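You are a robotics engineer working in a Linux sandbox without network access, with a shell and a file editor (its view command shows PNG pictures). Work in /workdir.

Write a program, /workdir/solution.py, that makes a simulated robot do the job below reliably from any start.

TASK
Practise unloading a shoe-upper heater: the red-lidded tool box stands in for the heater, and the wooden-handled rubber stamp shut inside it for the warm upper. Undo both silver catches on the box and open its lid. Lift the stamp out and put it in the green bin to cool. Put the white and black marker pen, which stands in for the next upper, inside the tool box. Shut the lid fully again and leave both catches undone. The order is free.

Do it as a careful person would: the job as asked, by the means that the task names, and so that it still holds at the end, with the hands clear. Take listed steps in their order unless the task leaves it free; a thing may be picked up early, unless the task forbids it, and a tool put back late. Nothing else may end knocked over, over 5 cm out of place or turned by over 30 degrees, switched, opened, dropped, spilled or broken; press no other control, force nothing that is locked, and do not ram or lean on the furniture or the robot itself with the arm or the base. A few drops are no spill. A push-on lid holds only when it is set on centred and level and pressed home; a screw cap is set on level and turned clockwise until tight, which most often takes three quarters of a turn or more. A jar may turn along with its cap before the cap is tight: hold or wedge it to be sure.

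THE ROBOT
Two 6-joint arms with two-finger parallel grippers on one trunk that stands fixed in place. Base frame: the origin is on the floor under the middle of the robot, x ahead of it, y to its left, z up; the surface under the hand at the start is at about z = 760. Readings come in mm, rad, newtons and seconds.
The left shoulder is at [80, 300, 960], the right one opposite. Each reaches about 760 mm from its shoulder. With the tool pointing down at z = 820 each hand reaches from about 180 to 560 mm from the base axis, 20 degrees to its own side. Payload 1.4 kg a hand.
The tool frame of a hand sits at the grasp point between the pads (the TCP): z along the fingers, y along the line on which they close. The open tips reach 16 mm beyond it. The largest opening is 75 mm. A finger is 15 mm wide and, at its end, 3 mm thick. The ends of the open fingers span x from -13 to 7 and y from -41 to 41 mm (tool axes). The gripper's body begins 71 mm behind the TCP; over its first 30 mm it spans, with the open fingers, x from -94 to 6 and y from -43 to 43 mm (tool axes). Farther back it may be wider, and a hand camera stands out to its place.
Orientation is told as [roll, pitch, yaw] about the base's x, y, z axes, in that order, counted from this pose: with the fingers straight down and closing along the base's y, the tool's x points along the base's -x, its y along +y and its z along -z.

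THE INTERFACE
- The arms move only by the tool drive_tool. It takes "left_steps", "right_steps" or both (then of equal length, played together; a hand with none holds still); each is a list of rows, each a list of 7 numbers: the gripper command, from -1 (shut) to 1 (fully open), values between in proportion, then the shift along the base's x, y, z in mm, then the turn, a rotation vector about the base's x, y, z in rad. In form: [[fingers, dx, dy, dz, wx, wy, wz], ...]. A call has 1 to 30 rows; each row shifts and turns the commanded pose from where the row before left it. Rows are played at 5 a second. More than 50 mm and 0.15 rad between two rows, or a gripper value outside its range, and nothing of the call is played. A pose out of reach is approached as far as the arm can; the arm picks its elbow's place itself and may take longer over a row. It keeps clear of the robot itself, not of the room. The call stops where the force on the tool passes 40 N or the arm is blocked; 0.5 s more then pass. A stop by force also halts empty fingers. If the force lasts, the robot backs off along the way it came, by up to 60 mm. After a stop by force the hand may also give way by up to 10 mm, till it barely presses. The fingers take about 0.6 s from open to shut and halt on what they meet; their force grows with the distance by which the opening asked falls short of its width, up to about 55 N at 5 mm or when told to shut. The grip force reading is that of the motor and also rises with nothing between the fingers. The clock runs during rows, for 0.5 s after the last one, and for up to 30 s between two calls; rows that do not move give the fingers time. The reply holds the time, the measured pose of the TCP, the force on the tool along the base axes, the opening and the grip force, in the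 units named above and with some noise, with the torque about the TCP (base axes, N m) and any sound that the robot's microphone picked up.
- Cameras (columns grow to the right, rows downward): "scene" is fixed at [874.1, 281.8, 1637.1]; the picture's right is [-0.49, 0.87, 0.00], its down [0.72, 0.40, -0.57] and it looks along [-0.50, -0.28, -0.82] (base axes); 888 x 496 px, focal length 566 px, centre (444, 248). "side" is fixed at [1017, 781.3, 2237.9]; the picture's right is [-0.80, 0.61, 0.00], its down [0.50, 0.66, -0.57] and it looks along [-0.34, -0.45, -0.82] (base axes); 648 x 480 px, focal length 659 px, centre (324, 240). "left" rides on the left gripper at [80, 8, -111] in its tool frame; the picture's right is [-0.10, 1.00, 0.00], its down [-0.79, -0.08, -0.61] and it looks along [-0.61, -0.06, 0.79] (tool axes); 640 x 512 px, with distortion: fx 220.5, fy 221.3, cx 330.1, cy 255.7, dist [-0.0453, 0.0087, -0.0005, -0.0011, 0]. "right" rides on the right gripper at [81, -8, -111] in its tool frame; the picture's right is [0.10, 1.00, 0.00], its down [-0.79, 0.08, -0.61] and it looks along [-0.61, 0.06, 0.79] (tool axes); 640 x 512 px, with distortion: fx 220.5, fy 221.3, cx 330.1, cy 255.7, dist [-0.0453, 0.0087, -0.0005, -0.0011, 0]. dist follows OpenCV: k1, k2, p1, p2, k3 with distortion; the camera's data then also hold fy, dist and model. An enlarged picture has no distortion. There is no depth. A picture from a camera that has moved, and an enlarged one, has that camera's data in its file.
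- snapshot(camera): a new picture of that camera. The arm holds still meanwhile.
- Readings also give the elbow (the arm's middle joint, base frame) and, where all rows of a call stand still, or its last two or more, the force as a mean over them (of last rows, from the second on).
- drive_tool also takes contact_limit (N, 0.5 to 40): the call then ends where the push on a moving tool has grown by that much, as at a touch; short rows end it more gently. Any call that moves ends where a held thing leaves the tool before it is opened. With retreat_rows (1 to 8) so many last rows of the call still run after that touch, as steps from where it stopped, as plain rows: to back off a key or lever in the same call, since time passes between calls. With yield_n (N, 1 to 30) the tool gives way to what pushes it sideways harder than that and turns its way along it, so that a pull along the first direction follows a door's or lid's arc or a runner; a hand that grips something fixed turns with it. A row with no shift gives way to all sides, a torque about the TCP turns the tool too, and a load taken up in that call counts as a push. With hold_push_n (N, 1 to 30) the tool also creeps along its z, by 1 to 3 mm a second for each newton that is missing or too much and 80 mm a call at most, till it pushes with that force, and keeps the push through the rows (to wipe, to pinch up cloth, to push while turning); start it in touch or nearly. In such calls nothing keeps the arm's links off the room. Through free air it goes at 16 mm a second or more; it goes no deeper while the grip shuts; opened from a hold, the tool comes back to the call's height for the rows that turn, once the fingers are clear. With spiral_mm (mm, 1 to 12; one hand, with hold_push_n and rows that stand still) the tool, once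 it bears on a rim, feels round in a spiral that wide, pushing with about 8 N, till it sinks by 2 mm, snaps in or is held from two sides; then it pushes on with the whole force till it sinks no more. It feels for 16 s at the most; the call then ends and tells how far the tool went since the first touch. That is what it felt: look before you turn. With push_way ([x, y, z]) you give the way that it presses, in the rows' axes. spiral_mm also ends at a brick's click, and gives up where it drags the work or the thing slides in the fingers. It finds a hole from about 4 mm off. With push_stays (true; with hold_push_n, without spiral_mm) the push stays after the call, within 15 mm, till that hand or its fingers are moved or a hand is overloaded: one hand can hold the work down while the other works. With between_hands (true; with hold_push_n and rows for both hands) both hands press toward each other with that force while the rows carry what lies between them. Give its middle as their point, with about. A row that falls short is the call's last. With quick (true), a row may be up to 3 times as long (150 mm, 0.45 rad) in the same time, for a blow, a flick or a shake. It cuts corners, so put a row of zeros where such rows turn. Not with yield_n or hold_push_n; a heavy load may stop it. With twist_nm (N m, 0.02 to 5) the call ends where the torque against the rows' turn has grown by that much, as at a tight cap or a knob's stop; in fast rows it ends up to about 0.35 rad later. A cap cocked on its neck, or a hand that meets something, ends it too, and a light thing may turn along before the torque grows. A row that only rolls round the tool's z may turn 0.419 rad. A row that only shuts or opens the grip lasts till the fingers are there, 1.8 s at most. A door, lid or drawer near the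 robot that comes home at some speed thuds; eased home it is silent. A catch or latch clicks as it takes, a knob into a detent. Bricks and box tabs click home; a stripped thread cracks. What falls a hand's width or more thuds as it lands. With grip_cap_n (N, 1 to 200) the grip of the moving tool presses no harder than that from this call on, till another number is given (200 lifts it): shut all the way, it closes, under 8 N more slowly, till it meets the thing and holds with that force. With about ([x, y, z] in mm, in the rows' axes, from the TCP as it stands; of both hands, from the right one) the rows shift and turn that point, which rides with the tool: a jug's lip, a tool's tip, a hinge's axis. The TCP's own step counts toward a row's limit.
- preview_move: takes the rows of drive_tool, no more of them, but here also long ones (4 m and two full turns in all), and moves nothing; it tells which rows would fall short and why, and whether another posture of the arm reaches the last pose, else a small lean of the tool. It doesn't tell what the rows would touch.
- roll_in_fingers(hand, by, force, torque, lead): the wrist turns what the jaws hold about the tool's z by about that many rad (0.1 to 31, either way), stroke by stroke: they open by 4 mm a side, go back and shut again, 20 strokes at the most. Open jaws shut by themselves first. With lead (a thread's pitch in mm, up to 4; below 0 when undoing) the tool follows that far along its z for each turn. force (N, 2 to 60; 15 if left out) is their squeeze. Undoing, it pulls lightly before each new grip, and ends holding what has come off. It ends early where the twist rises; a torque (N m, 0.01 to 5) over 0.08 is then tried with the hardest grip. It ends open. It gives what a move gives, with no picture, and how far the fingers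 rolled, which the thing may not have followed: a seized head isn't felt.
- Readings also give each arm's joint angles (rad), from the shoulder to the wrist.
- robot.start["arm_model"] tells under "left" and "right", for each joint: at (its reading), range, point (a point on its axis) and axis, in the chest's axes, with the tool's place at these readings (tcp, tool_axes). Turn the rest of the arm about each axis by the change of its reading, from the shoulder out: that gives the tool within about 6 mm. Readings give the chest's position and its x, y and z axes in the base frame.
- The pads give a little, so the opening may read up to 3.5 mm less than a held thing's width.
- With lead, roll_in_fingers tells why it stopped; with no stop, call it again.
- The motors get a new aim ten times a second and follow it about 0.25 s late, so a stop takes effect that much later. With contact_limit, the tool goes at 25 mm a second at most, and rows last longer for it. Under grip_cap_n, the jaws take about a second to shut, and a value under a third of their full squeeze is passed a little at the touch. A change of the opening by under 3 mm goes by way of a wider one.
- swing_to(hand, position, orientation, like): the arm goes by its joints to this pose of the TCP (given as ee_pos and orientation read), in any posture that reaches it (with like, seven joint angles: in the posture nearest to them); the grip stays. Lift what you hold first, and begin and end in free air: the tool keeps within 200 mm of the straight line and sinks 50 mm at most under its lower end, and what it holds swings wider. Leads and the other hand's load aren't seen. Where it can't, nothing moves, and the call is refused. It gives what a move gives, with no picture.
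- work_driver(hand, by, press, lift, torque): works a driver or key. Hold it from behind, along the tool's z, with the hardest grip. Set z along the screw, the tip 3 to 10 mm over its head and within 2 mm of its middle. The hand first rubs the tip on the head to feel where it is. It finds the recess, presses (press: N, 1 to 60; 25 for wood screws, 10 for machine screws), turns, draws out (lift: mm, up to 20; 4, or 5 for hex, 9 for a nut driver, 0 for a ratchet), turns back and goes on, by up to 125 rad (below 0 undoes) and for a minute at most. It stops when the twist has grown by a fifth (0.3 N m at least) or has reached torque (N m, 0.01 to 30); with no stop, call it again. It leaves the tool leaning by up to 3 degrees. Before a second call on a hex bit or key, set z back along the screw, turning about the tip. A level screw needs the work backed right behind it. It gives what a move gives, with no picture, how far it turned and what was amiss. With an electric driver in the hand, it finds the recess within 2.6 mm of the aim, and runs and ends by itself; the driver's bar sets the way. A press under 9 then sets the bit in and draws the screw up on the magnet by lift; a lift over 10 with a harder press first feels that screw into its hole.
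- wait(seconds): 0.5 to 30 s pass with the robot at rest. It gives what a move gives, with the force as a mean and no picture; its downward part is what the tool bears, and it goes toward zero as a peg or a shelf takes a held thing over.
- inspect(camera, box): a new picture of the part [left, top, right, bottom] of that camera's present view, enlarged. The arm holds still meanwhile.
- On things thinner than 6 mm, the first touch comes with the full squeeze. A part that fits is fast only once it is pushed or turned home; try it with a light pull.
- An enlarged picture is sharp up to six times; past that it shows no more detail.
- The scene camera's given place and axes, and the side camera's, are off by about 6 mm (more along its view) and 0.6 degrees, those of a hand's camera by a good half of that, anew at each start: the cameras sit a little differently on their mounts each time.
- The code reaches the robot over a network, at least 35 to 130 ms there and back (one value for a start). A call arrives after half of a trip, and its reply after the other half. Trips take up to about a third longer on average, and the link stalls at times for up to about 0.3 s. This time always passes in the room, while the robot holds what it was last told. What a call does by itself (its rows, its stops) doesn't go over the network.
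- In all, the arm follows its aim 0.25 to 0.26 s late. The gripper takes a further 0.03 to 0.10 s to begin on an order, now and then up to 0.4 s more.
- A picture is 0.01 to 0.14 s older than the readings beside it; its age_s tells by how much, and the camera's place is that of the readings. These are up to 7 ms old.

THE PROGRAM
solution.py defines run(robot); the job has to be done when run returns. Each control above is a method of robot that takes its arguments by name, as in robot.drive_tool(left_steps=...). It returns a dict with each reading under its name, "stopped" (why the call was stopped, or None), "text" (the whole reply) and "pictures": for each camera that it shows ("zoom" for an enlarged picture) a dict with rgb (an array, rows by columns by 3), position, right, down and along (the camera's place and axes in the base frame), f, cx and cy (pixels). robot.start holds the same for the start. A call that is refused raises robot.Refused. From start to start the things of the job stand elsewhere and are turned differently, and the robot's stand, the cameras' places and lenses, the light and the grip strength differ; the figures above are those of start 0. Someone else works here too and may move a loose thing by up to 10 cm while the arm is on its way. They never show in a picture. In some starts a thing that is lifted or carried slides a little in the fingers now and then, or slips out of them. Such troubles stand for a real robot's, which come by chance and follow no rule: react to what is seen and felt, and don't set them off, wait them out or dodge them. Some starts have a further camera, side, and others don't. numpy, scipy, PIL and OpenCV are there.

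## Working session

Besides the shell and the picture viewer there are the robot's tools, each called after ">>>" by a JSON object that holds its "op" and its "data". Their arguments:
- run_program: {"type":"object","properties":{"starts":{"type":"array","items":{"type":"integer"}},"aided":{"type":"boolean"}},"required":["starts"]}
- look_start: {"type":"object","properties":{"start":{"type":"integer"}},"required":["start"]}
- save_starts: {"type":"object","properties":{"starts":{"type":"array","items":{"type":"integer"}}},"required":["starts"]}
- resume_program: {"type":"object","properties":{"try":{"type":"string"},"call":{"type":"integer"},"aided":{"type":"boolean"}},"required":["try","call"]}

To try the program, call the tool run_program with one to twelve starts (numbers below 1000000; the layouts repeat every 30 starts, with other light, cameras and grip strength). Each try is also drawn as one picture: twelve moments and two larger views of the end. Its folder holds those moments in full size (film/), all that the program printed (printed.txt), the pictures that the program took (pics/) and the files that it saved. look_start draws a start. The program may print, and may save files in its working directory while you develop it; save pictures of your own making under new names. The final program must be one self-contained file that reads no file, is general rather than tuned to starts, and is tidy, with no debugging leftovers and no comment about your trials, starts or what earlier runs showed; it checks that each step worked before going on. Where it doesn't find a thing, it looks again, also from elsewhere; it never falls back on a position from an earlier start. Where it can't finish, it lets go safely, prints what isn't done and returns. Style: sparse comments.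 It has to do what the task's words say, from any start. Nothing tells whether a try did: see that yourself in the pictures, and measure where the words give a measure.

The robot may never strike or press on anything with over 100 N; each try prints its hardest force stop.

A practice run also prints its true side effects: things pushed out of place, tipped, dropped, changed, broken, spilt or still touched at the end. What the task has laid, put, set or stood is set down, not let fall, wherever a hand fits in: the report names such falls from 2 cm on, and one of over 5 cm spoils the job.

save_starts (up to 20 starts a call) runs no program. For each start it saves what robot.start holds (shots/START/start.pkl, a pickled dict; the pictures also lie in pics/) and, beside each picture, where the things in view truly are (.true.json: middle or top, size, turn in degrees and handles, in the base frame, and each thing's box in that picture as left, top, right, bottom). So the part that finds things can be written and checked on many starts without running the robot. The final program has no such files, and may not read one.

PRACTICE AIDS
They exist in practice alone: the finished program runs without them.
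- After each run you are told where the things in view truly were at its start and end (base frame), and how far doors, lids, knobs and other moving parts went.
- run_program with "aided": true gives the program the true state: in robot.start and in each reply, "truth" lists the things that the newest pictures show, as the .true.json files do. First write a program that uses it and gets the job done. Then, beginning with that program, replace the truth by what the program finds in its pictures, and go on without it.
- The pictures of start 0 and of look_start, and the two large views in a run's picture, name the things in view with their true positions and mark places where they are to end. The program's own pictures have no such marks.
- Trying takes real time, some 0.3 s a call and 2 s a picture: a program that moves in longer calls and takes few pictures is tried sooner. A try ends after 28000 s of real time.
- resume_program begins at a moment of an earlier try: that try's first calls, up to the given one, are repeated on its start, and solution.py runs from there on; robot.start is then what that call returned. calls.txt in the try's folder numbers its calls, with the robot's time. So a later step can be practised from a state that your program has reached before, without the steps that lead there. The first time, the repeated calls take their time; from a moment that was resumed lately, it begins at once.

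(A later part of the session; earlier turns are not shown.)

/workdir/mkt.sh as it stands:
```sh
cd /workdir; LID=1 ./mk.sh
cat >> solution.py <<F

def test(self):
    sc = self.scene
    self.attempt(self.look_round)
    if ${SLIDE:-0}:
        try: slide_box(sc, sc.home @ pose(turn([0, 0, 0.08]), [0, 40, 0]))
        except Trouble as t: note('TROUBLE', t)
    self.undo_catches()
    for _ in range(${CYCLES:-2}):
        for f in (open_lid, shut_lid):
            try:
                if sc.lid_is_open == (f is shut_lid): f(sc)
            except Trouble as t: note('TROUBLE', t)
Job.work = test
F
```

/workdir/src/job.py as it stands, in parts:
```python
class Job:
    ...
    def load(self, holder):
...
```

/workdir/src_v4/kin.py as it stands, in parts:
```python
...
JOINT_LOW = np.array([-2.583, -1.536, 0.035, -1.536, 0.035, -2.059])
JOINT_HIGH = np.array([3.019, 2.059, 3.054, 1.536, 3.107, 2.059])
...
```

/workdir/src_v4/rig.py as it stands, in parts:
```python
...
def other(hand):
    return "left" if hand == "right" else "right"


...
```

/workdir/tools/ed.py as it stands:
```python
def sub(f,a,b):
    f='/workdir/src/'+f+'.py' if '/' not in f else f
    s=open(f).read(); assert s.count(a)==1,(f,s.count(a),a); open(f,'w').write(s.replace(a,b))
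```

View /workdir/v/a.png

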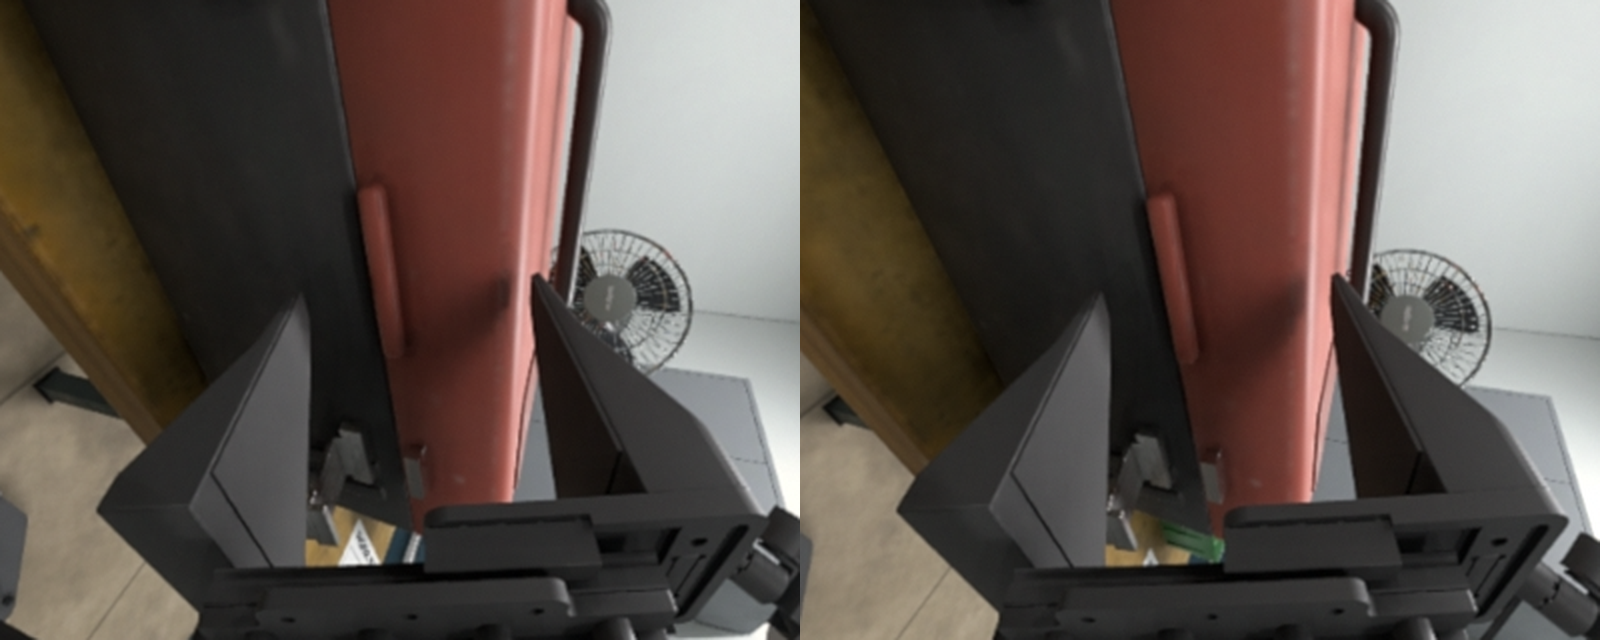

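```bash
cd /workdir && cat src/kin.py && python3 - <<'E'
import pickle, numpy as np
np.set_printoptions(precision=1,suppress=True,linewidth=200)
calls=pickle.load(open('runs/055_start2030/log.pkl','rb'))['calls']
for rng in ((190,197),(289,298)):
    p=np.zeros(3); t0=calls[rng[0]-1][2].get('time_s',0)
    for n in range(*rng):
        name,kw,o=calls[n]
        if 'left_steps' in kw:
            p+=np.array(kw['left_steps'])[:,1:4].sum(0)
            if n==rng[0]: p0=np.array(o['left_ee_pos'])-p
            print(n,len(kw['left_steps']),round(o['time_s']-t0,1),p+p0,np.array(o['left_ee_pos'])-p-p0, o['text'].split('time_s')[0][:200].replace('\n',' '))
        t0=o.get('time_s',t0)
print(calls[294][2]['text'][:1500])
E
```

```text
from collections import namedtuple
from contextlib import suppress
from itertools import islice, product

import cv2
import numpy as np
from scipy import ndimage
from scipy.sparse import csgraph
from scipy.spatial.transform import Rotation

SIDE = {"left": 1.0, "right": -1.0}
UPPER_ARM, FOREARM, FOREARM_BEND, WRIST_LINK = 264.0, 252.2, 0.2402, 74.0
WRIST_IN_TOOL = np.array([-44.0, 0.0, -166.3])
JOINT_LOW = np.array([-2.583, -1.536, 0.035, -1.536, 0.035, -2.059])
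JOINT_HIGH = np.array([3.019, 2.059, 3.054, 1.536, 3.107, 2.059])
LEAST_BEND = 0.37
UP = np.array([0.0, 0.0, 1.0])


def unit(v):
    v = np.asarray(v, float)
    return v / np.maximum(np.linalg.norm(v, axis=-1, keepdims=True), 1e-9)


def turn(rotvec):
    return Rotation.from_rotvec(rotvec).as_matrix()


def turn_of(R):
    return Rotation.from_matrix(R).as_rotvec()


def pose(R=np.eye(3), p=np.zeros(3)):
    R, p = np.asarray(R, float), np.asarray(p, float)
    T = np.zeros(np.broadcast_shapes(R.shape[:-2], p.shape[:-1]) + (4, 4))
    T[..., :3, :3], T[..., :3, 3], T[..., 3, 3] = R, p, 1
    return T


def inverse(T):
    R = np.swapaxes(T[..., :3, :3], -1, -2)
    return pose(R, -(R @ T[..., :3, 3:])[..., 0])


def apply(T, points):
    return np.asarray(points, float) @ T[:3, :3].T + T[:3, 3]


def shifted(T, by):
    return pose(T[..., :3, :3], T[..., :3, 3] + by)


def axes(z, y):
    """Tool axes with the fingers along z, closing as nearly as possible along y."""
    z = unit(z)
    x = unit(np.cross(y, z))
    return np.stack(np.broadcast_arrays(x, np.cross(z, x), z), -1)


def arm_root(hand):
    return np.array([60.0, 300.0 * SIDE[hand], 960.0])


def arm_frames(hand, q):
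    """Poses of the upper arm, forearm, wrist link and tool, each with z along the link."""
    q = np.asarray(q, float)
    s = SIDE[hand]
    az = -s * q[..., 0]
    zero = np.zeros_like(az)
    out = np.stack([np.cos(az), np.sin(az), zero], -1)
    across = np.stack([-np.sin(az), np.cos(az), zero], -1)

    def link(angle):
        sin, cos = np.sin(angle)[..., None], np.cos(angle)[..., None]
        return np.stack([cos * out - sin * UP, across, sin * out + cos * UP], -1)

    upper = link(q[..., 1])
    fore = link(q[..., 1] + q[..., 2] - FOREARM_BEND)
    wrist = link(q[..., 1] + q[..., 2] + q[..., 3])
    shoulder = arm_root(hand) + 20 * out
    elbow = shoulder + UPPER_ARM * upper[..., 2]
    centre = elbow + FOREARM * fore[..., 2] + WRIST_LINK * wrist[..., 2]
    yaw, roll = (s * (q[..., 4] - np.pi / 2))[..., None], (-s * q[..., 5])[..., None]
    z = np.cos(yaw) * wrist[..., 2] + np.sin(yaw) * across
    y0 = np.cos(yaw) * across - np.sin(yaw) * wrist[..., 2]
    x = np.cos(roll) * wrist[..., 0] + np.sin(roll) * y0
    tool = np.stack([x, np.cross(z, x), z], -1)
    return (pose(upper, shoulder), pose(fore, elbow), pose(wrist, centre),
            pose(tool, centre - tool @ WRIST_IN_TOOL))


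def tool_pose(hand, q):
    return arm_frames(hand, q)[3]


def joints_for(hand, T):
    """Joint angles for tool poses, the elbow up and never straight, and how far (rad) they keep from any limit."""
    s = SIDE[hand]
    R = T[..., :3, :3]
    centre = T[..., :3, 3] + R @ WRIST_IN_TOOL - arm_root(hand)
    az = np.arctan2(centre[..., 1], centre[..., 0])
    zero = np.zeros_like(az)
    out = np.stack([np.cos(az), np.sin(az), zero], -1)
    across = np.stack([-np.sin(az), np.cos(az), zero], -1)
    z = R[..., 2]
    pitch = np.arctan2((z * out).sum(-1), z[..., 2])
    pitch = np.where(pitch < -1.0, pitch + 2 * np.pi, pitch)
    yaw = np.arcsin(np.clip((z * across).sum(-1), -1, 1))
    x0 = np.cos(pitch)[..., None] * out - np.sin(pitch)[..., None] * UP
    roll = np.arctan2((R[..., 0] * np.cross(z, x0)).sum(-1), (R[..., 0] * x0).sum(-1))
    radius = np.hypot(centre[..., 0], centre[..., 1])
    r = radius - 20 - WRIST_LINK * np.sin(pitch)
    h = centre[..., 2] - WRIST_LINK * np.cos(pitch)
    cos = (r * r + h * h - UPPER_ARM ** 2 - FOREARM ** 2) / (2 * UPPER_ARM * FOREARM)
    exact = np.arccos(np.clip(cos, -1, 1))
    bend = np.maximum(exact, LEAST_BEND)
    lift = np.arctan2(r, h) - np.arctan2(FOREARM * np.sin(bend), UPPER_ARM + FOREARM * np.cos(bend))
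    elbow = bend + FOREARM_BEND
    q = np.stack([-s * az, lift, elbow, pitch - lift - elbow, np.pi / 2 + s * yaw, -s * roll], -1)
    slack = np.minimum(q - JOINT_LOW, JOINT_HIGH - q).min(-1)
    slack = np.minimum(slack, np.where(cos > 1, 1 - cos, exact) - 0.32)
    return q, np.minimum(slack, (radius - 60) / 200)
190 7 253.9 [555.7 217.9 930.4] [0. 0. 0.] 
191 1 0.9 [558.1 212.4 934.2] [-1.4  3.1 -2.9] 
192 7 2.0 [573.7 204.4 978.5] [ -8.9   4.2 -39.7] 
193 2 1.0 [572.5 202.3 996.6] [ -7.3   6.6 -43.5] 
195 6 2.0 [553.8 212.9 999.4] [  0.8   3.4 -25.2] 
289 7 2.1 [543.  228.3 927.7] [0. 0. 0.] 
290 1 0.8 [544.4 222.7 929.1] [-0.7  3.5 -1. ] 
291 7 1.3 [559.7 214.5 971.9] [ -8.    7.9 -44.4] 
292 6 1.8 [559.6 212.7 990. ] [ -9.1   8.6 -52.2] 
294 8 2.4 [540.2 222.8 992.6] [ -5.7   6.8 -49. ] 
296 7 2.2 [514.6 259.  966.2] [ -6.4   0.6 -38.6] 
297 3 1.3 [514.6 259.  966.2] [ -6.7   0.9 -39. ] 
time_s: 383.9
left_ee_pos: [534.5, 229.6, 943.6]
left_orientation: [1.419, -0.012, -2.447]
left_wrist_force: [2.2, 0.0, 0.3]
left_torque: [0.06, 0.05, 0.02]
left_opening: 75.1
left_grasp_force: 0.4
left_joint angles: [-0.082, 0.424, 0.0, 2.384, -0.977, 0.627, -1.772]
left_elbow: [187.5, 312.2, 1201.2]
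right_ee_pos: [340.1, -335.6, 1088.1]
right_orientation: [0.068, -0.473, -0.208]
right_wrist_force: [0.0, -0.1, 0.2]
right_torque: [-0.01, 0.02, 0.02]
right_opening: 74.9
right_grasp_force: 0.0
right_joint angles: [-0.159, -0.152, 0.0, 1.552, 1.265, 1.525, 0.044]
right_elbow: [39.4, -297.7, 1219.8]
left joints allow a turn about the tool's z of: [0.175, -3.84]
chest position: [0.0, -0.1, 960.1]
chest axes: [[1.0, 0.0, -0.0001], [0.0, 1.0, 0.0], [0.0001, 0.0, 1.0]]
```

```bash
cd /workdir && python3 - <<'E'
import pickle, numpy as np, glob
np.set_printoptions(precision=3,suppress=True,linewidth=200)
calls=pickle.load(open('runs/055_start2030/log.pkl','rb'))['calls']
for n in (192,291,314):
    name,kw,o=calls[n]; print(np.array(kw['left_steps']), o['stopped'], o['time_s']-calls[n-1][2]['time_s']); print([k for k in o if k not in calls[190][2]]); print(o['text'][:300].replace('\n',' | '), '...', o['text'][-300:].replace('\n',' | '))
# how often are calls shorter than their rows
cnt=0
for f in sorted(glob.glob('runs/0[45]*/log.pkl')):
    c=pickle.load(open(f,'rb'))['calls']; t0=None
    for n,(name,kw,o) in enumerate(c):
        if name=='drive_tool' and t0 is not None and not o['stopped']:
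            rows=kw.get('left_steps') or kw.get('right_steps'); cnt+=1
            if o['time_s']-t0 < 0.2*len(rows)+0.35: print(f,n,len(rows),round(o['time_s']-t0,2))
        t0=o.get('time_s',t0)
print(cnt)
E
sed -n 285,300p runs/055_start2030/calls.txt | cut -c1-200
```

```text
[[ 1.     2.429 -0.922  1.65   0.021  0.015  0.002]
 [ 1.     3.231 -1.784  3.633  0.04   0.029  0.003]
 [ 1.     1.604 -2.824  7.022  0.065  0.045 -0.001]
 [ 1.     4.436 -1.238 15.868 -0.001 -0.05  -0.008]
 [ 1.     2.191 -0.672  8.826 -0.001 -0.027 -0.004]
 [ 1.     1.188 -0.388  5.162 -0.    -0.016 -0.003]
 [ 1.     0.464 -0.157  2.103 -0.    -0.006 -0.001]] None 2.0
[]
time_s: 256.8 | left_ee_pos: [564.8, 208.6, 938.8] | left_orientation: [1.136, 0.044, -2.431] | left_wrist_force: [0.8, 1.5, -4.9] | left_torque: [0.04, -0.06, -0.04] | left_opening: 75.1 | left_grasp_force: 0.1 | left_joint angles: [0.021, 0.361, 0.0, 2.129, -0.323, 0.846, -2.042] | left_elbow: [172.8, 298.3, 1206 ... .9 | right_grasp_force: 0.0 | right_joint angles: [-0.159, -0.152, 0.0, 1.552, 1.265, 1.527, 0.044] | right_elbow: [39.4, -297.7, 1219.8] | left joints allow a turn about the tool's z of: [0.0, -4.189] | chest position: [-0.1, -0.1, 960.1] | chest axes: [[1.0, 0.0, 0.0], [0.0, 1.0, -0.0001], [0.0, 0.0001, 1.0]]
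[[ 1.     2.467 -0.91   1.689  0.021  0.014  0.003]
 [ 1.     3.253 -1.821  3.686  0.041  0.027  0.003]
 [ 1.     1.499 -3.024  7.06   0.067  0.043 -0.002]
 [ 1.     4.289 -1.199 15.085 -0.    -0.048 -0.009]
 [ 1.     2.128 -0.661  8.387 -0.    -0.027 -0.005]
 [ 1.     1.157 -0.385  4.904  0.    -0.016 -0.003]
 [ 1.     0.453 -0.156  1.997  0.    -0.006 -0.001]] None 1.3000000000000114
['left hand out of reach, approached as far as the arm can']
time_s: 379.7 | left_ee_pos: [551.7, 222.4, 927.5] | left_orientation: [1.181, 0.028, -2.449] | left_wrist_force: [-0.6, 2.8, -2.7] | left_torque: [-0.06, -0.06, -0.06] | left_opening: 75.1 | left_grasp_force: 0.0 | left_joint angles: [-0.033, 0.372, 0.0, 2.211, -0.431, 0.761, -2.046] | left_elbow: [177.2, 304.5, 1 ... ing: 74.9 | right_grasp_force: 0.0 | right_joint angles: [-0.159, -0.152, 0.0, 1.552, 1.265, 1.525, 0.044] | right_elbow: [39.4, -297.7, 1219.8] | left joints allow a turn about the tool's z of: [0.0, -4.189] | chest position: [-0.1, -0.1, 960.1] | chest axes: [[1.0, 0.0, 0.0], [0.0, 1.0, 0.0], [0.0, 0.0, 1.0]]
[[ 1.     2.483 -0.883  1.568  0.02   0.016  0.003]
 [ 1.     3.279 -1.759  3.46   0.039  0.029  0.004]
 [ 1.     1.531 -2.898  6.715  0.064  0.046  0.   ]
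 [ 1.     4.27  -1.207 15.096 -0.    -0.048 -0.009]
 [ 1.     2.117 -0.664  8.393 -0.    -0.027 -0.005]
 [ 1.     1.151 -0.386  4.907 -0.    -0.016 -0.003]
 [ 1.     0.45  -0.157  1.998  0.    -0.006 -0.001]] None 1.2999999999999545
['left hand out of reach, approached as far as the arm can']
time_s: 402.9 | left_ee_pos: [551.7, 221.8, 930.0] | left_orientation: [1.183, 0.04, -2.447] | left_wrist_force: [-4.7, 1.4, -1.4] | left_torque: [0.04, 0.01, -0.08] | left_opening: 75.1 | left_grasp_force: 0.0 | left_joint angles: [-0.03, 0.365, 0.0, 2.215, -0.433, 0.768, -2.051] | left_elbow: [175.9, 302.3, 1210. ... .9 | right_grasp_force: 0.0 | right_joint angles: [-0.159, -0.152, 0.0, 1.552, 1.265, 1.525, 0.044] | right_elbow: [39.4, -297.7, 1219.8] | left joints allow a turn about the tool's z of: [0.0, -4.189] | chest position: [-0.2, -0.1, 960.1] | chest axes: [[1.0, 0.0, 0.0001], [0.0, 1.0, 0.0], [-0.0001, 0.0, 1.0]]
runs/046_start1051/log.pkl 240 11 0.7
runs/055_start2030/log.pkl 291 7 1.3
runs/055_start2030/log.pkl 314 7 1.3
7726
285 373.1 s drive_tool
286 374.5 s wait
287 374.6 s snapshot
288 375.5 s drive_tool
289 377.6 s drive_tool
290 378.4 s drive_tool
291 379.7 s drive_tool
292 381.5 s drive_tool
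293 381.6 s snapshot
294 383.9 s drive_tool
295 384.0 s snapshot
296 386.1 s drive_tool
297 387.4 s drive_tool
298 387.5 s snapshot
299 387.7 s snapshot
300 389.1 s wait
```

```bash
cd /workdir && grep -n "def reading_for" -A14 src/belief.py; python3 - <<'E'
import pickle, numpy as np, glob, collections
np.set_printoptions(precision=3,suppress=True,linewidth=200)
keys=collections.Counter(); 
for f in sorted(glob.glob('runs/0[2345]*/log.pkl')):
    try: c=pickle.load(open(f,'rb'))['calls']
    except Exception as e: continue
    for n,(name,kw,o) in enumerate(c):
        keys.update(o.keys())
        for k in o:
            if 'out of reach' in k or 'short' in k:
                h=k.split()[0]; print(f,n,k[:30],o[k],o.get(h+'_joint angles'))
print(keys)
E
grep -n "^23[5-9] \|^24[0-9] " runs/046_start1051/notes.txt | cut -c1-200
```

```text
78:    def reading_for(self, hand, T):
79-        """The joint readings at which the tool truly is at T."""
80-        offsets = self.x[self.part[hand, "joints"]]
81-        T = shifted(T, -self.x[self.part[hand, "root"]])
82-        play = self.likeness(hand, joints_for(hand, T)[0] - offsets) * self.x[self.part[hand, "play"]]
83-        return joints_for(hand, T @ inverse(nudge(play)))[0] - offsets
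84-
85-    def slack(self, hand, T):
86-        return joints_for(hand, shifted(T, -self.x[self.part[hand, "root"]]))[1]
87-
88-    def absorb(self, G, change, information):
89-        S = G @ self.P @ G.T
90-        gain = self.P @ G.T
91-        self.x = self.x + gain @ np.linalg.solve(S, change)
92-        self.P = self.P - gain @ np.linalg.solve(information @ S + np.eye(len(S)), information) @ gain.T
runs/023_start6/log.pkl 190 left hand out of reach, approa row 1 (row 1: the arm can't take that pose from this posture; short by 0.0 mm and 0.07 rad) [0.148, 0.459, 0.0, 2.077, -1.093, 1.016, 1.689]
runs/032_start9/log.pkl 171 left hand out of reach, approa row 1 (row 1: the arm can't take that pose from this posture; short by 0.0 mm and 0.07 rad) [0.36, 0.463, 0.0, 2.089, -1.0, 1.154, -1.532]
runs/035_start57/log.pkl 234 left hand out of reach, approa row 1 (row 1: the arm can't take that pose from this posture; short by 0.0 mm and 0.07 rad) [0.522, 0.398, 0.0, 2.187, -1.087, 2.072, 1.497]
runs/035_start57/log.pkl 250 left hand out of reach, approa row 27 (row 27: joint 4 at its end (1 is at the shoulder); short by 10.0 mm and 0.07 rad) [0.218, 1.051, 0.0, 0.339, 1.524, 1.07, 1.698]
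runs/035_start57/log.pkl 265 left hand out of reach, approa row 2 (row 2: joint 4 at its end (1 is at the shoulder); short by 13.0 mm and 0.0 rad) [0.08, 1.026, 0.0, 0.473, 1.52, 1.045, 1.269]
runs/036_start24/log.pkl 113 left hand out of reach, approa row 5 (row 5: the arm is stretched; short by 5.0 mm and 0.017 rad) [0.56, 1.234, 0.0, 0.297, 0.29, 1.321, -1.564]
runs/036_start24/log.pkl 260 right hand out of reach, appro row 2 (row 2: joint 4 at its end (1 is at the shoulder); short by 7.0 mm and 0.017 rad) [1.065, 0.988, 0.0, 0.888, 1.513, 2.766, 0.318]
runs/036_start24/log.pkl 261 right hand out of reach, appro row 4 (row 4: joint 4 at its end (1 is at the shoulder); short by 8.0 mm and 0.017 rad) [1.068, 0.953, 0.0, 0.909, 1.501, 2.763, 0.307]
runs/036_start24/log.pkl 267 right hand out of reach, appro row 4 (row 4: joint 4 at its end (1 is at the shoulder); short by 7.0 mm and 0.017 rad) [1.082, 0.93, 0.0, 0.937, 1.497, 2.735, 0.316]
runs/036_start24/log.pkl 273 right hand out of reach, appro row 4 (row 4: joint 4 at its end (1 is at the shoulder); short by 8.0 mm and 0.017 rad) [1.108, 0.902, 0.0, 0.955, 1.531, 2.719, 0.347]
runs/036_start87/log.pkl 257 left hand out of reach, approa row 1 (row 1: the arm can't take that pose from this posture; short by 0.0 mm and 0.07 rad) [0.532, 0.403, 0.0, 2.173, -1.07, 2.059, 1.499]
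runs/040_start39/log.pkl 514 left hand out of reach, approa row 1 (row 1: the arm can't take that pose from this posture; short by 0.0 mm and 0.07 rad) [0.363, 0.464, 0.0, 2.068, -0.974, 1.157, -1.534]
runs/041_start39/log.pkl 213 left hand out of reach, approa row 1 (row 1: the arm can't take that pose from this posture; short by 0.0 mm and 0.07 rad) [0.36, 0.447, 0.0, 2.073, -0.948, 1.129, -1.541]
runs/041_start6/log.pkl 225 left hand out of reach, approa row 1 (row 1: the arm can't take that pose from this posture; short by 0.0 mm and 0.07 rad) [0.321, 0.278, 0.0, 2.334, -1.086, 1.134, -1.506]
runs/043_start61/log.pkl 140 left hand out of reach, approa row 1 (row 1: the arm is stretched; short by 0.0 mm and 0.052 rad) [0.494, 0.902, 0.0, 0.848, 0.037, 1.299, -1.634]
runs/046_start1051/log.pkl 138 left hand out of reach, approa row 1 (row 1: the arm can't take that pose from this posture; short by 0.0 mm and 0.052 rad) [0.496, 0.895, 0.0, 0.864, 0.033, 1.297, -1.635]
runs/046_start1051/log.pkl 240 left hand out of reach, approa row 1 (row 1: the arm can't take that pose from this posture; short by 4.0 mm and 0.0 rad) [0.49, 1.419, 0.0, 0.267, 1.269, 1.353, -1.749]
runs/046_start1077/log.pkl 307 left hand out of reach, approa row 1 (row 1: the arm can't take that pose from this posture; short by 0.0 mm and 0.07 rad) [0.531, 0.412, 0.0, 2.142, -1.054, 2.075, 1.496]
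runs/055_start2030/log.pkl 291 left hand out of reach, approa row 3 (row 3: joint 6 at its end (1 is at the shoulder); short by 3.0 mm and 0.052 rad) [-0.033, 0.372, 0.0, 2.211, -0.431, 0.761, -2.046]
runs/055_start2030/log.pkl 314 left hand out of reach, approa row 3 (row 3: joint 6 at its end (1 is at the shoulder); short by 3.0 mm and 0.052 rad) [-0.03, 0.365, 0.0, 2.215, -0.433, 0.768, -2.051]
Counter({'stopped': 25228, 'text': 25228, 'truth': 25228, 'pictures': 25228, 'time_s': 17526, 'left_ee_pos': 17526, 'left_orientation': 17526, 'left_wrist_force': 17526, 'left_torque': 17526, 'left_opening': 17526, 'left_grasp_force': 17526, 'left_joint angles': 17526, 'left_elbow': 17526, 'right_ee_pos': 17526, 'right_orientation': 17526, 'right_wrist_force': 17526, 'right_torque': 17526, 'right_opening': 17526, 'right_grasp_force': 17526, 'right_joint angles': 17526, 'right_elbow': 17526, 'chest position': 17526, 'chest axes': 17526, "left joints allow a turn about the tool's z of": 11287, 'taken': 7712, 'left_mean force': 4689, 'right_mean force': 4689, "right joints allow a turn about the tool's z of": 3960, 'stops so far': 1413, 'arm_model': 102, 'heard': 77, 'left hand out of reach, approached as far as the arm can': 16, 'stopped in row 1 (left hand)': 5, 'stopped in row 6 (left hand)': 4, 'right hand out of reach, approached as far as the arm can': 4, 'stopped in row 10 (right hand)': 4, 'stopped in row 5 (left hand)': 2, '6.00 times; it has an f, cx and cy of its own': 2, 'stopped in row 10 (left hand)': 2, 'stopped in row 7 (left hand)': 2, 'stopped in row 9 (right hand)': 2, 'stopped in row 9 (left hand)': 2, 'stopped in row 27 (left hand)': 1, 'stopped in row 3 (right hand)': 1, 'stopped in row 16 (left hand)': 1, 'stopped in row 1 (right hand)': 1})
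261:236 set down [-0.3  1.3  0.3] [3.6 0.4 7.2]
262:243    fit n=0 share=0.00 surprise=0 d=[-0.3 -0.2  0.4] [ 0. -0. -0. -0.] 
263:244    fit n=135 share=0.80 surprise=0 d=[ 0.1  0.1 -0. ] [ 0. -0. -0. -0.] 
264:244    marker pen [604.3  51.3 773. ] match 0.68 share 0.70 [1083]
265:244    marker pen [604.1  50.8 773. ] match 0.67 share 0.70 [1059]
266:244 again marker pen [-5.4 17.8 13. ] up 1.0 err [ 0.1 -0.2 -1. ] yaw 1
267:244 == checkpoint
268:244 == checkpoint
269:244 == checkpoint
270:244    cheapest the lid is out of reach [1.2, 5.9]
271:244 stroke left [  0. -90.   0.   0.  88.]
272:249    fit n=49 share=0.82 surprise=1 d=[-2.  -0.7  0.3] [-0.2 -0.1 -0.1 -0. ] 
```

```bash
cd /workdir && python3 - <<'E'
import pickle, numpy as np, glob, collections
np.set_printoptions(precision=3,suppress=True,linewidth=200)
for r,n in (('046_start1077',307),('046_start1051',138),('046_start1051',240),('041_start6',225),('041_start39',213)):
    c=pickle.load(open(f'runs/{r}/log.pkl','rb'))['calls']; print('==',r,n)
    for m in range(n-2,n+4):
        name,kw,o=c[m]
        if 'left_steps' in kw: print(m,len(kw['left_steps']),np.array(kw['left_steps'][0]),np.delete(o['left_joint angles'],2))
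    for l in open(f'runs/{r}/notes.txt'):
        if n-3<=int(l.split()[0])<=n+5: print('   ',l[:150].rstrip())
print(c[213][2]['text'][-420:])
E
```

```text
== 046_start1077 307
305 7 [-1.    -0.915 -0.655 -0.184 -0.001  0.    -0.003] [ 0.531  0.412  2.143 -1.07   2.079  1.497]
306 1 [-1.     1.02  -3.368 20.908 -0.033 -0.064 -0.022] [ 0.531  0.41   2.142 -1.072  2.077  1.497]
307 3 [1. 0. 0. 0. 0. 0. 0.] [ 0.531  0.412  2.142 -1.054  2.075  1.496]
308 9 [ 1.     0.633 -0.602  0.677 -0.004  0.015 -0.001] [ 0.524  0.297  2.011 -0.379  2.051  1.703]
309 10 [ 1.     0.47  -1.471  1.086  0.003  0.022 -0.007] [0.506 0.333 1.82  0.122 1.944 1.857]
310 8 [ 1.    -1.604 -0.587  6.034  0.    -0.    -0.005] [0.532 0.253 1.885 0.168 1.963 1.887]
    304 @ ('swing', 56, 23) tip [  3.2  13.9 299.9] depth 24 a 56.1 lag [ 3.2 -5.1] 14.5
    305 @ ('swing', 50, 23) tip [  2.1  -2.1 289.3] depth 21 a 51.7 lag [ 3.8 -2.5] 17.6
    307 @ loose tip [  2.9   0.5 257.1] depth 59 a 37.9 lag [  3.  -26.8] 74.8
    308 @ ('carry', 30, np.int64(59)) tip [  1.2 -15.4 220.4] depth 56 a 32.6 lag [ -2.8 -26.9] 74.8
    309 @ ('carry', 22, np.int64(56)) tip [  3.7 -38.3 183.3] depth 53 a 25.6 lag [ -7.9 -11.4] 74.8
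    310 @ ('carry', 20, 24) tip [  0.8 -63.5 188.6] depth 27 a 22.8 lag [ -2.2 -20.1] 74.8
== 046_start1051 138
136 10 [-1.     0.736  0.057  1.256  0.007  0.006  0.003] [ 0.48   0.737  1.26  -0.339  1.269 -1.597]
137 10 [-1.     0.615  0.899  1.366  0.009  0.009  0.005] [ 0.497  0.902  0.86   0.021  1.295 -1.628]
138 3 [0.333 0.    0.    0.    0.    0.    0.   ] [ 0.496  0.895  0.864  0.033  1.297 -1.635]
139 11 [ 0.333 -3.024  3.336  1.96   0.003  0.006 -0.001] [ 0.463  0.586  1.314 -0.086  1.248 -1.639]
140 3 [0.333 0.    0.    0.    0.    0.    0.   ] [ 0.463  0.586  1.314 -0.086  1.248 -1.639]
141 10 [ 0.333 -2.299  1.924 -1.45   0.017  0.019  0.001] [ 0.41   0.323  1.581 -0.019  1.196 -1.667]
    135 @ ('swing', 80, np.float64(36.0)) tip [ -0.4 102.8 333.4] depth 11 a 86.1 lag [-4.7  5.3] 7.3
    136 @ ('swing', 90.5, np.float64(31.8)) tip [ -2.3 134.2 331. ] depth 15 a 93.6 lag [-6.3  2.4] 7.3
    137 @ ('swing', 101, np.float64(28.0)) tip [ -4.2 164.8 327.1] depth 21 a 100.5 lag [-8.4  1.5] 7.9
== 046_start1051 240
238 2 [-1.     2.533 -0.39   3.841  0.015  0.014 -0.003] [ 0.49   1.408  0.351  1.227  1.351 -1.747]
239 4 [-0.449  0.     0.     0.     0.     0.     0.   ] [ 0.49   1.412  0.29   1.251  1.353 -1.749]
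240 11 [-0.093 -0.671  1.999  6.692  0.006  0.008 -0.001] [ 0.49   1.419  0.267  1.269  1.353 -1.749]
241 3 [1. 0. 0. 0. 0. 0. 0.] [ 0.49   1.433  0.248  1.276  1.353 -1.749]
    243    fit n=0 share=0.00 surprise=0 d=[-0.3 -0.2  0.4] [ 0. -0. -0. -0.]
    244    fit n=135 share=0.80 surprise=0 d=[ 0.1  0.1 -0. ] [ 0. -0. -0. -0.]
    244    marker pen [604.3  51.3 773. ] match 0.68 share 0.70 [1083]
    244    marker pen [604.1  50.8 773. ] match 0.67 share 0.70 [1059]
    244 again marker pen [-5.4 17.8 13. ] up 1.0 err [ 0.1 -0.2 -1. ] yaw 1
    244 == checkpoint
    244 == checkpoint
    244 == checkpoint
    244    cheapest the lid is out of reach [1.2, 5.9]
    244 stroke left [  0. -90.   0.   0.  88.]
== 041_start6 225
223 8 [-1.    -0.56   0.199  1.228 -0.001 -0.006  0.001] [ 0.321  0.278  2.332 -1.103  1.133 -1.508]
224 1 [-1.     0.396 -0.249 21.939 -0.026 -0.076  0.011] [ 0.321  0.276  2.332 -1.105  1.136 -1.508]
225 3 [1. 0. 0. 0. 0. 0. 0.] [ 0.321  0.278  2.334 -1.086  1.134 -1.506]
226 8 [ 1.     0.782 -0.017 -0.565  0.016  0.014  0.   ] [ 0.323  0.14   2.187 -0.377  1.161 -1.676]
227 10 [ 1.     0.778  0.455 -0.335  0.015  0.023  0.005] [ 0.342  0.171  2.005  0.113  1.258 -1.796]
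228 7 [ 1.    -1.521  1.831  5.358  0.001  0.003  0.005] [ 0.314  0.089  2.056  0.164  1.229 -1.826]
    222 @ ('swing', 56, 23) tip [  0.3  14.3 301.1] depth 23 a 56.6 lag [ 3.6 -1.2] 13.8
    223 @ ('swing', 50, 23) tip [  1.4  -3.7 289.9] depth 18 a 52.1 lag [ 2.5 -1.5] 17.1
    225 @ loose tip [  1.4  -1.2 255.8] depth 58 a 37.5 lag [  1.9 -28.5] 75.0
    226 @ ('carry', 30, np.int64(58)) tip [ -0.7 -18.6 220.1] depth 53 a 32.5 lag [ -5.2 -25.6] 75.1
    227 @ ('carry', 22, np.int64(53)) tip [ -2.5 -42.8 184. ] depth 49 a 25.2 lag [-10.2 -10.9] 75.0
    228 @ ('carry', 20, 24) tip [ -1.  -65.5 191.4] depth 24 a 23.2 lag [ -4.8 -15.5] 75.0
== 041_start39 213
211 7 [-1.    -0.699  1.171  0.602  0.001 -0.005 -0.   ] [ 0.36   0.447  2.075 -0.97   1.126 -1.541]
212 1 [-1.     0.945  0.241 20.664 -0.02  -0.072  0.004] [ 0.36   0.447  2.073 -0.97   1.126 -1.541]
213 3 [1. 0. 0. 0. 0. 0. 0.] [ 0.36   0.447  2.073 -0.948  1.129 -1.541]
214 8 [1.    0.953 0.186 0.226 0.016 0.012 0.002] [ 0.37   0.346  1.929 -0.288  1.171 -1.686]
215 10 [ 1.     1.071  0.688 -0.252  0.015  0.022  0.006] [ 0.386  0.391  1.726  0.206  1.253 -1.799]
216 8 [ 1.    -0.879  1.555  5.497  0.001  0.005  0.006] [ 0.361  0.3    1.808  0.239  1.229 -1.82 ]
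    210 @ ('swing', 56, 23) tip [ -1.8  12.4 301. ] depth 20 a 56.9 lag [ 1.9 -3.4] 12.2
    211 @ ('swing', 50, 23) tip [ -0.1  -4.3 288.4] depth 20 a 51.3 lag [ 2.  -4.2] 15.2
    213 @ loose tip [ -1.   -1.4 253.7] depth 59 a 36.9 lag [  1.7 -29.4] 75.2
    214 @ ('carry', 30, np.int64(59)) tip [ -1.6 -16.6 216.6] depth 57 a 31.7 lag [ -5.1 -30.9] 75.2
    215 @ ('carry', 22, np.int64(57)) tip [ -2.6 -38.1 180.5] depth 55 a 25.2 lag [ -9.2 -13.1] 75.2
    216 @ ('carry', 20, 24) tip [ -0.7 -65.2 187. ] depth 27 a 22.3 lag [ -4.8 -21.4] 75.2
right_wrist_force: [0.6, -0.1, -0.5]
right_mean force: [0.34, 0.21, -0.5]
right_torque: [0.05, -0.04, 0.01]
right_opening: 75.1
right_grasp_force: 0.1
right_joint angles: [-0.134, -0.129, 0.0, 1.55, 1.283, 1.585, -0.063]
right_elbow: [48.4, -301.9, 1224.1]
left joints allow a turn about the tool's z of: [0.524, -3.491]
chest position: [-0.1, -0.1, 960.2]
chest axes: [[1.0, 0.0, 0.0], [0.0, 1.0, 0.0], [0.0, 0.0, 1.0]]
```

```bash
cd /workdir/tools && python3 - <<'E'
from ed import sub
sub('rig','''        aims = [self.aim[hand], *aims]
''','''        aims = [self.aim[hand], *np.clip(aims, JOINT_LOW + 0.01, JOINT_HIGH - 0.01)]
''')
sub('rig','''            if stop:
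                self.aim[other(hand)]''','''            if "out of reach" in self.now["text"] and np.abs(rows[:, 1:4]).max() > 0.1:
                stop = stop or "a move fell short"
            if stop:
                self.aim[other(hand)]''')
E
cd .. && grep -n "\.play(" src/*.py; grep -n "def swing" -A32 src/scene.py; CYCLES=4 bash mkt.sh
```

```text
src/rig.py:122:        self.play(hand, aims, opening)
src/rig.py:138:            self.play(hand, [target + np.clip(lead, -4 * FRICTION_LAG, 4 * FRICTION_LAG)])
src/rig.py:145:                return self.play(hand, [self.aim[hand]] * 3, grip_cap_n=force)
src/rig.py:149:        self.play(hand, [self.reading(hand)])
src/rig.py:152:            return self.play(hand, [self.aim[hand]] * 4, opening)
src/scene.py:118:                rig.play(hand, [REST])
67:    def swing(self, hand, q):
68-        if np.abs(self.rig.joints(hand) - q).max() > 0.03:
69-            self.space(hand, mate_joints=self.rig.joints(other(hand))).go(q)
70-
71-    def reach(self, hand, T):
72-        """Takes one tool to a pose through free air, with the other arm out of the way."""
73-        self.swing(other(hand), REST)
74-        self.swing(hand, joints_for(hand, T)[0])
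75-
76-    def look_from(self, hand, eye, target):
77-        eye, target = apply(self.home, [eye, target])
78-        C = tool_pose(hand, POSTURES) @ CAMERA_MOUNT[hand]
79-        askew = np.arccos((unit(target - C[:, :3, 3]) * (C[:, :3, :3] @ GAZE)).sum(1))
80-        cost = (np.linalg.norm(C[:, :3, 3] - eye, axis=1) / 60 + (askew / 0.3) ** 2
81-                + np.linalg.norm((POSTURES - self.rig.joints(hand)) * JOINT_COST, axis=1))
82-        T = tool_pose(hand, POSTURES[np.argsort(cost)[:1000]])
83-        cost = self.space(hand).rate(T[:, None], np.sort(cost)[:1000], 45, 35)
84-        if np.isinf(cost.min()):
85-            raise Trouble("there is no place to look from")
86-        self.reach(hand, T[cost.argmin()])
87-        return self.rig.look(hand)
88-
89-    def overview(self):
90-        return [self.rig.look(camera) for camera in self.rig.fixed_cameras]
91-
92-    def take_box_at(self, place):
93-        self.belief.reset("box", place, [15, 15, 0.06])
94-        for camera in self.rig.fixed_cameras + list(SIDE):
95-            self.rig.look(camera)
96-        self.home = self.box
97-
98-    def come_to_box(self, hand, T):
99-        """Takes a tool near the shut box, makes sure that this still stands there, and gives the hand's view."""
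```

>>> {"op": "run_program", "data": {"starts": [2030], "aided": true}}

```text
start 2030: the program ran to its end; ended at 621 s after 476 calls; force stops 0; side effects: tool box was pushed out of place; stamp was dragged, not carried; picture: runs/056_start2030/film.png
truly, at the start (base frame, mm): left tool box catch middle [645.0, 291.0, 880.0], turned to 0.1 degrees (shut 0.0, open 80.0); right tool box catch middle [487.0, 133.0, 880.0], turned to 0.1 degrees (shut 0.0, open 80.0); tool box lid middle [646.0, 132.0, 927.0], turned to -0.0 degrees (shut 0.0, open 105.0); counting bin middle [394.0, -161.0, 795.0], turned 131.0 degrees; marker pen middle [600.0, -172.0, 769.0], turned -2.0 degrees; tool box middle [645.0, 133.0, 821.0], turned -135.0 degrees; ink pad middle [509.0, -297.0, 768.0], turned -135.0 degrees; paper packing slip middle [231.0, -139.0, 760.0], its own corners [[243.0, -49.0, 761.0], [142.0, -158.0, 760.0], [219.0, -229.0, 760.0], [320.0, -121.0, 761.0]], 100% lying open; battery fan speed dial middle [653.0, -398.0, 807.0], turned to 0.0 degrees (shut 0.0, open 120.0); battery fan middle [647.0, -468.0, 959.0], turned 175.0 degrees; battery fan vanes middle [650.0, -427.0, 1025.0], turned to 0.0 degrees (shut 0.0, open 180.0); reject bin middle [803.0, -343.0, 805.0], turned -135.0 degrees; rusty small nut middle [799.0, -368.0, 769.0], turned -90.0 degrees
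truly, at the end (base frame, mm): left tool box catch middle [600.0, 334.0, 854.0], turned to 80.0 degrees (shut 0.0, open 80.0); right tool box catch middle [434.0, 184.0, 854.0], turned to 80.0 degrees (shut 0.0, open 80.0); tool box lid middle [601.0, 166.0, 927.0], turned to -0.0 degrees (shut 0.0, open 105.0); rubber stamp middle [563.0, 132.0, 803.0], turned -138.0 degrees; counting bin middle [394.0, -161.0, 795.0], turned 131.0 degrees; marker pen middle [600.0, -172.0, 769.0], turned -2.0 degrees; tool box middle [601.0, 166.0, 821.0], turned -138.0 degrees; battery fan vanes middle [650.0, -427.0, 1025.0], turned to 0.0 degrees (shut 0.0, open 180.0); ink pad middle [509.0, -297.0, 768.0], turned -135.0 degrees; paper packing slip middle [231.0, -139.0, 760.0], its own corners [[243.0, -49.0, 761.0], [142.0, -158.0, 760.0], [219.0, -229.0, 760.0], [320.0, -121.0, 761.0]], 100% lying open; battery fan middle [647.0, -468.0, 959.0], turned 175.0 degrees; battery fan speed dial middle [653.0, -398.0, 807.0], turned to 0.0 degrees (shut 0.0, open 120.0)
truly, parts that move: left tool box catch turns from 0 (shut) to 80 (open) degrees: 0.1 at the start, -0 to 80 on the way, 80 at the end; right tool box catch turns from 0 (shut) to 80 (open) degrees: 0.1 at the start, 0 to 80 on the way, 80 at the end; tool box lid turns from 0 (shut) to 105 (open) degrees: -0 at the start, -0 to 105 on the way, -0 at the end; battery fan speed dial turns from 0 (shut) to 120 (open) degrees: 0 at the start, 0 to 0 on the way, 0 at the end; battery fan vanes turns from 0 (shut) to 180 (open) degrees: 0 at the start, 0 to 0 on the way, 0 at the end
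```

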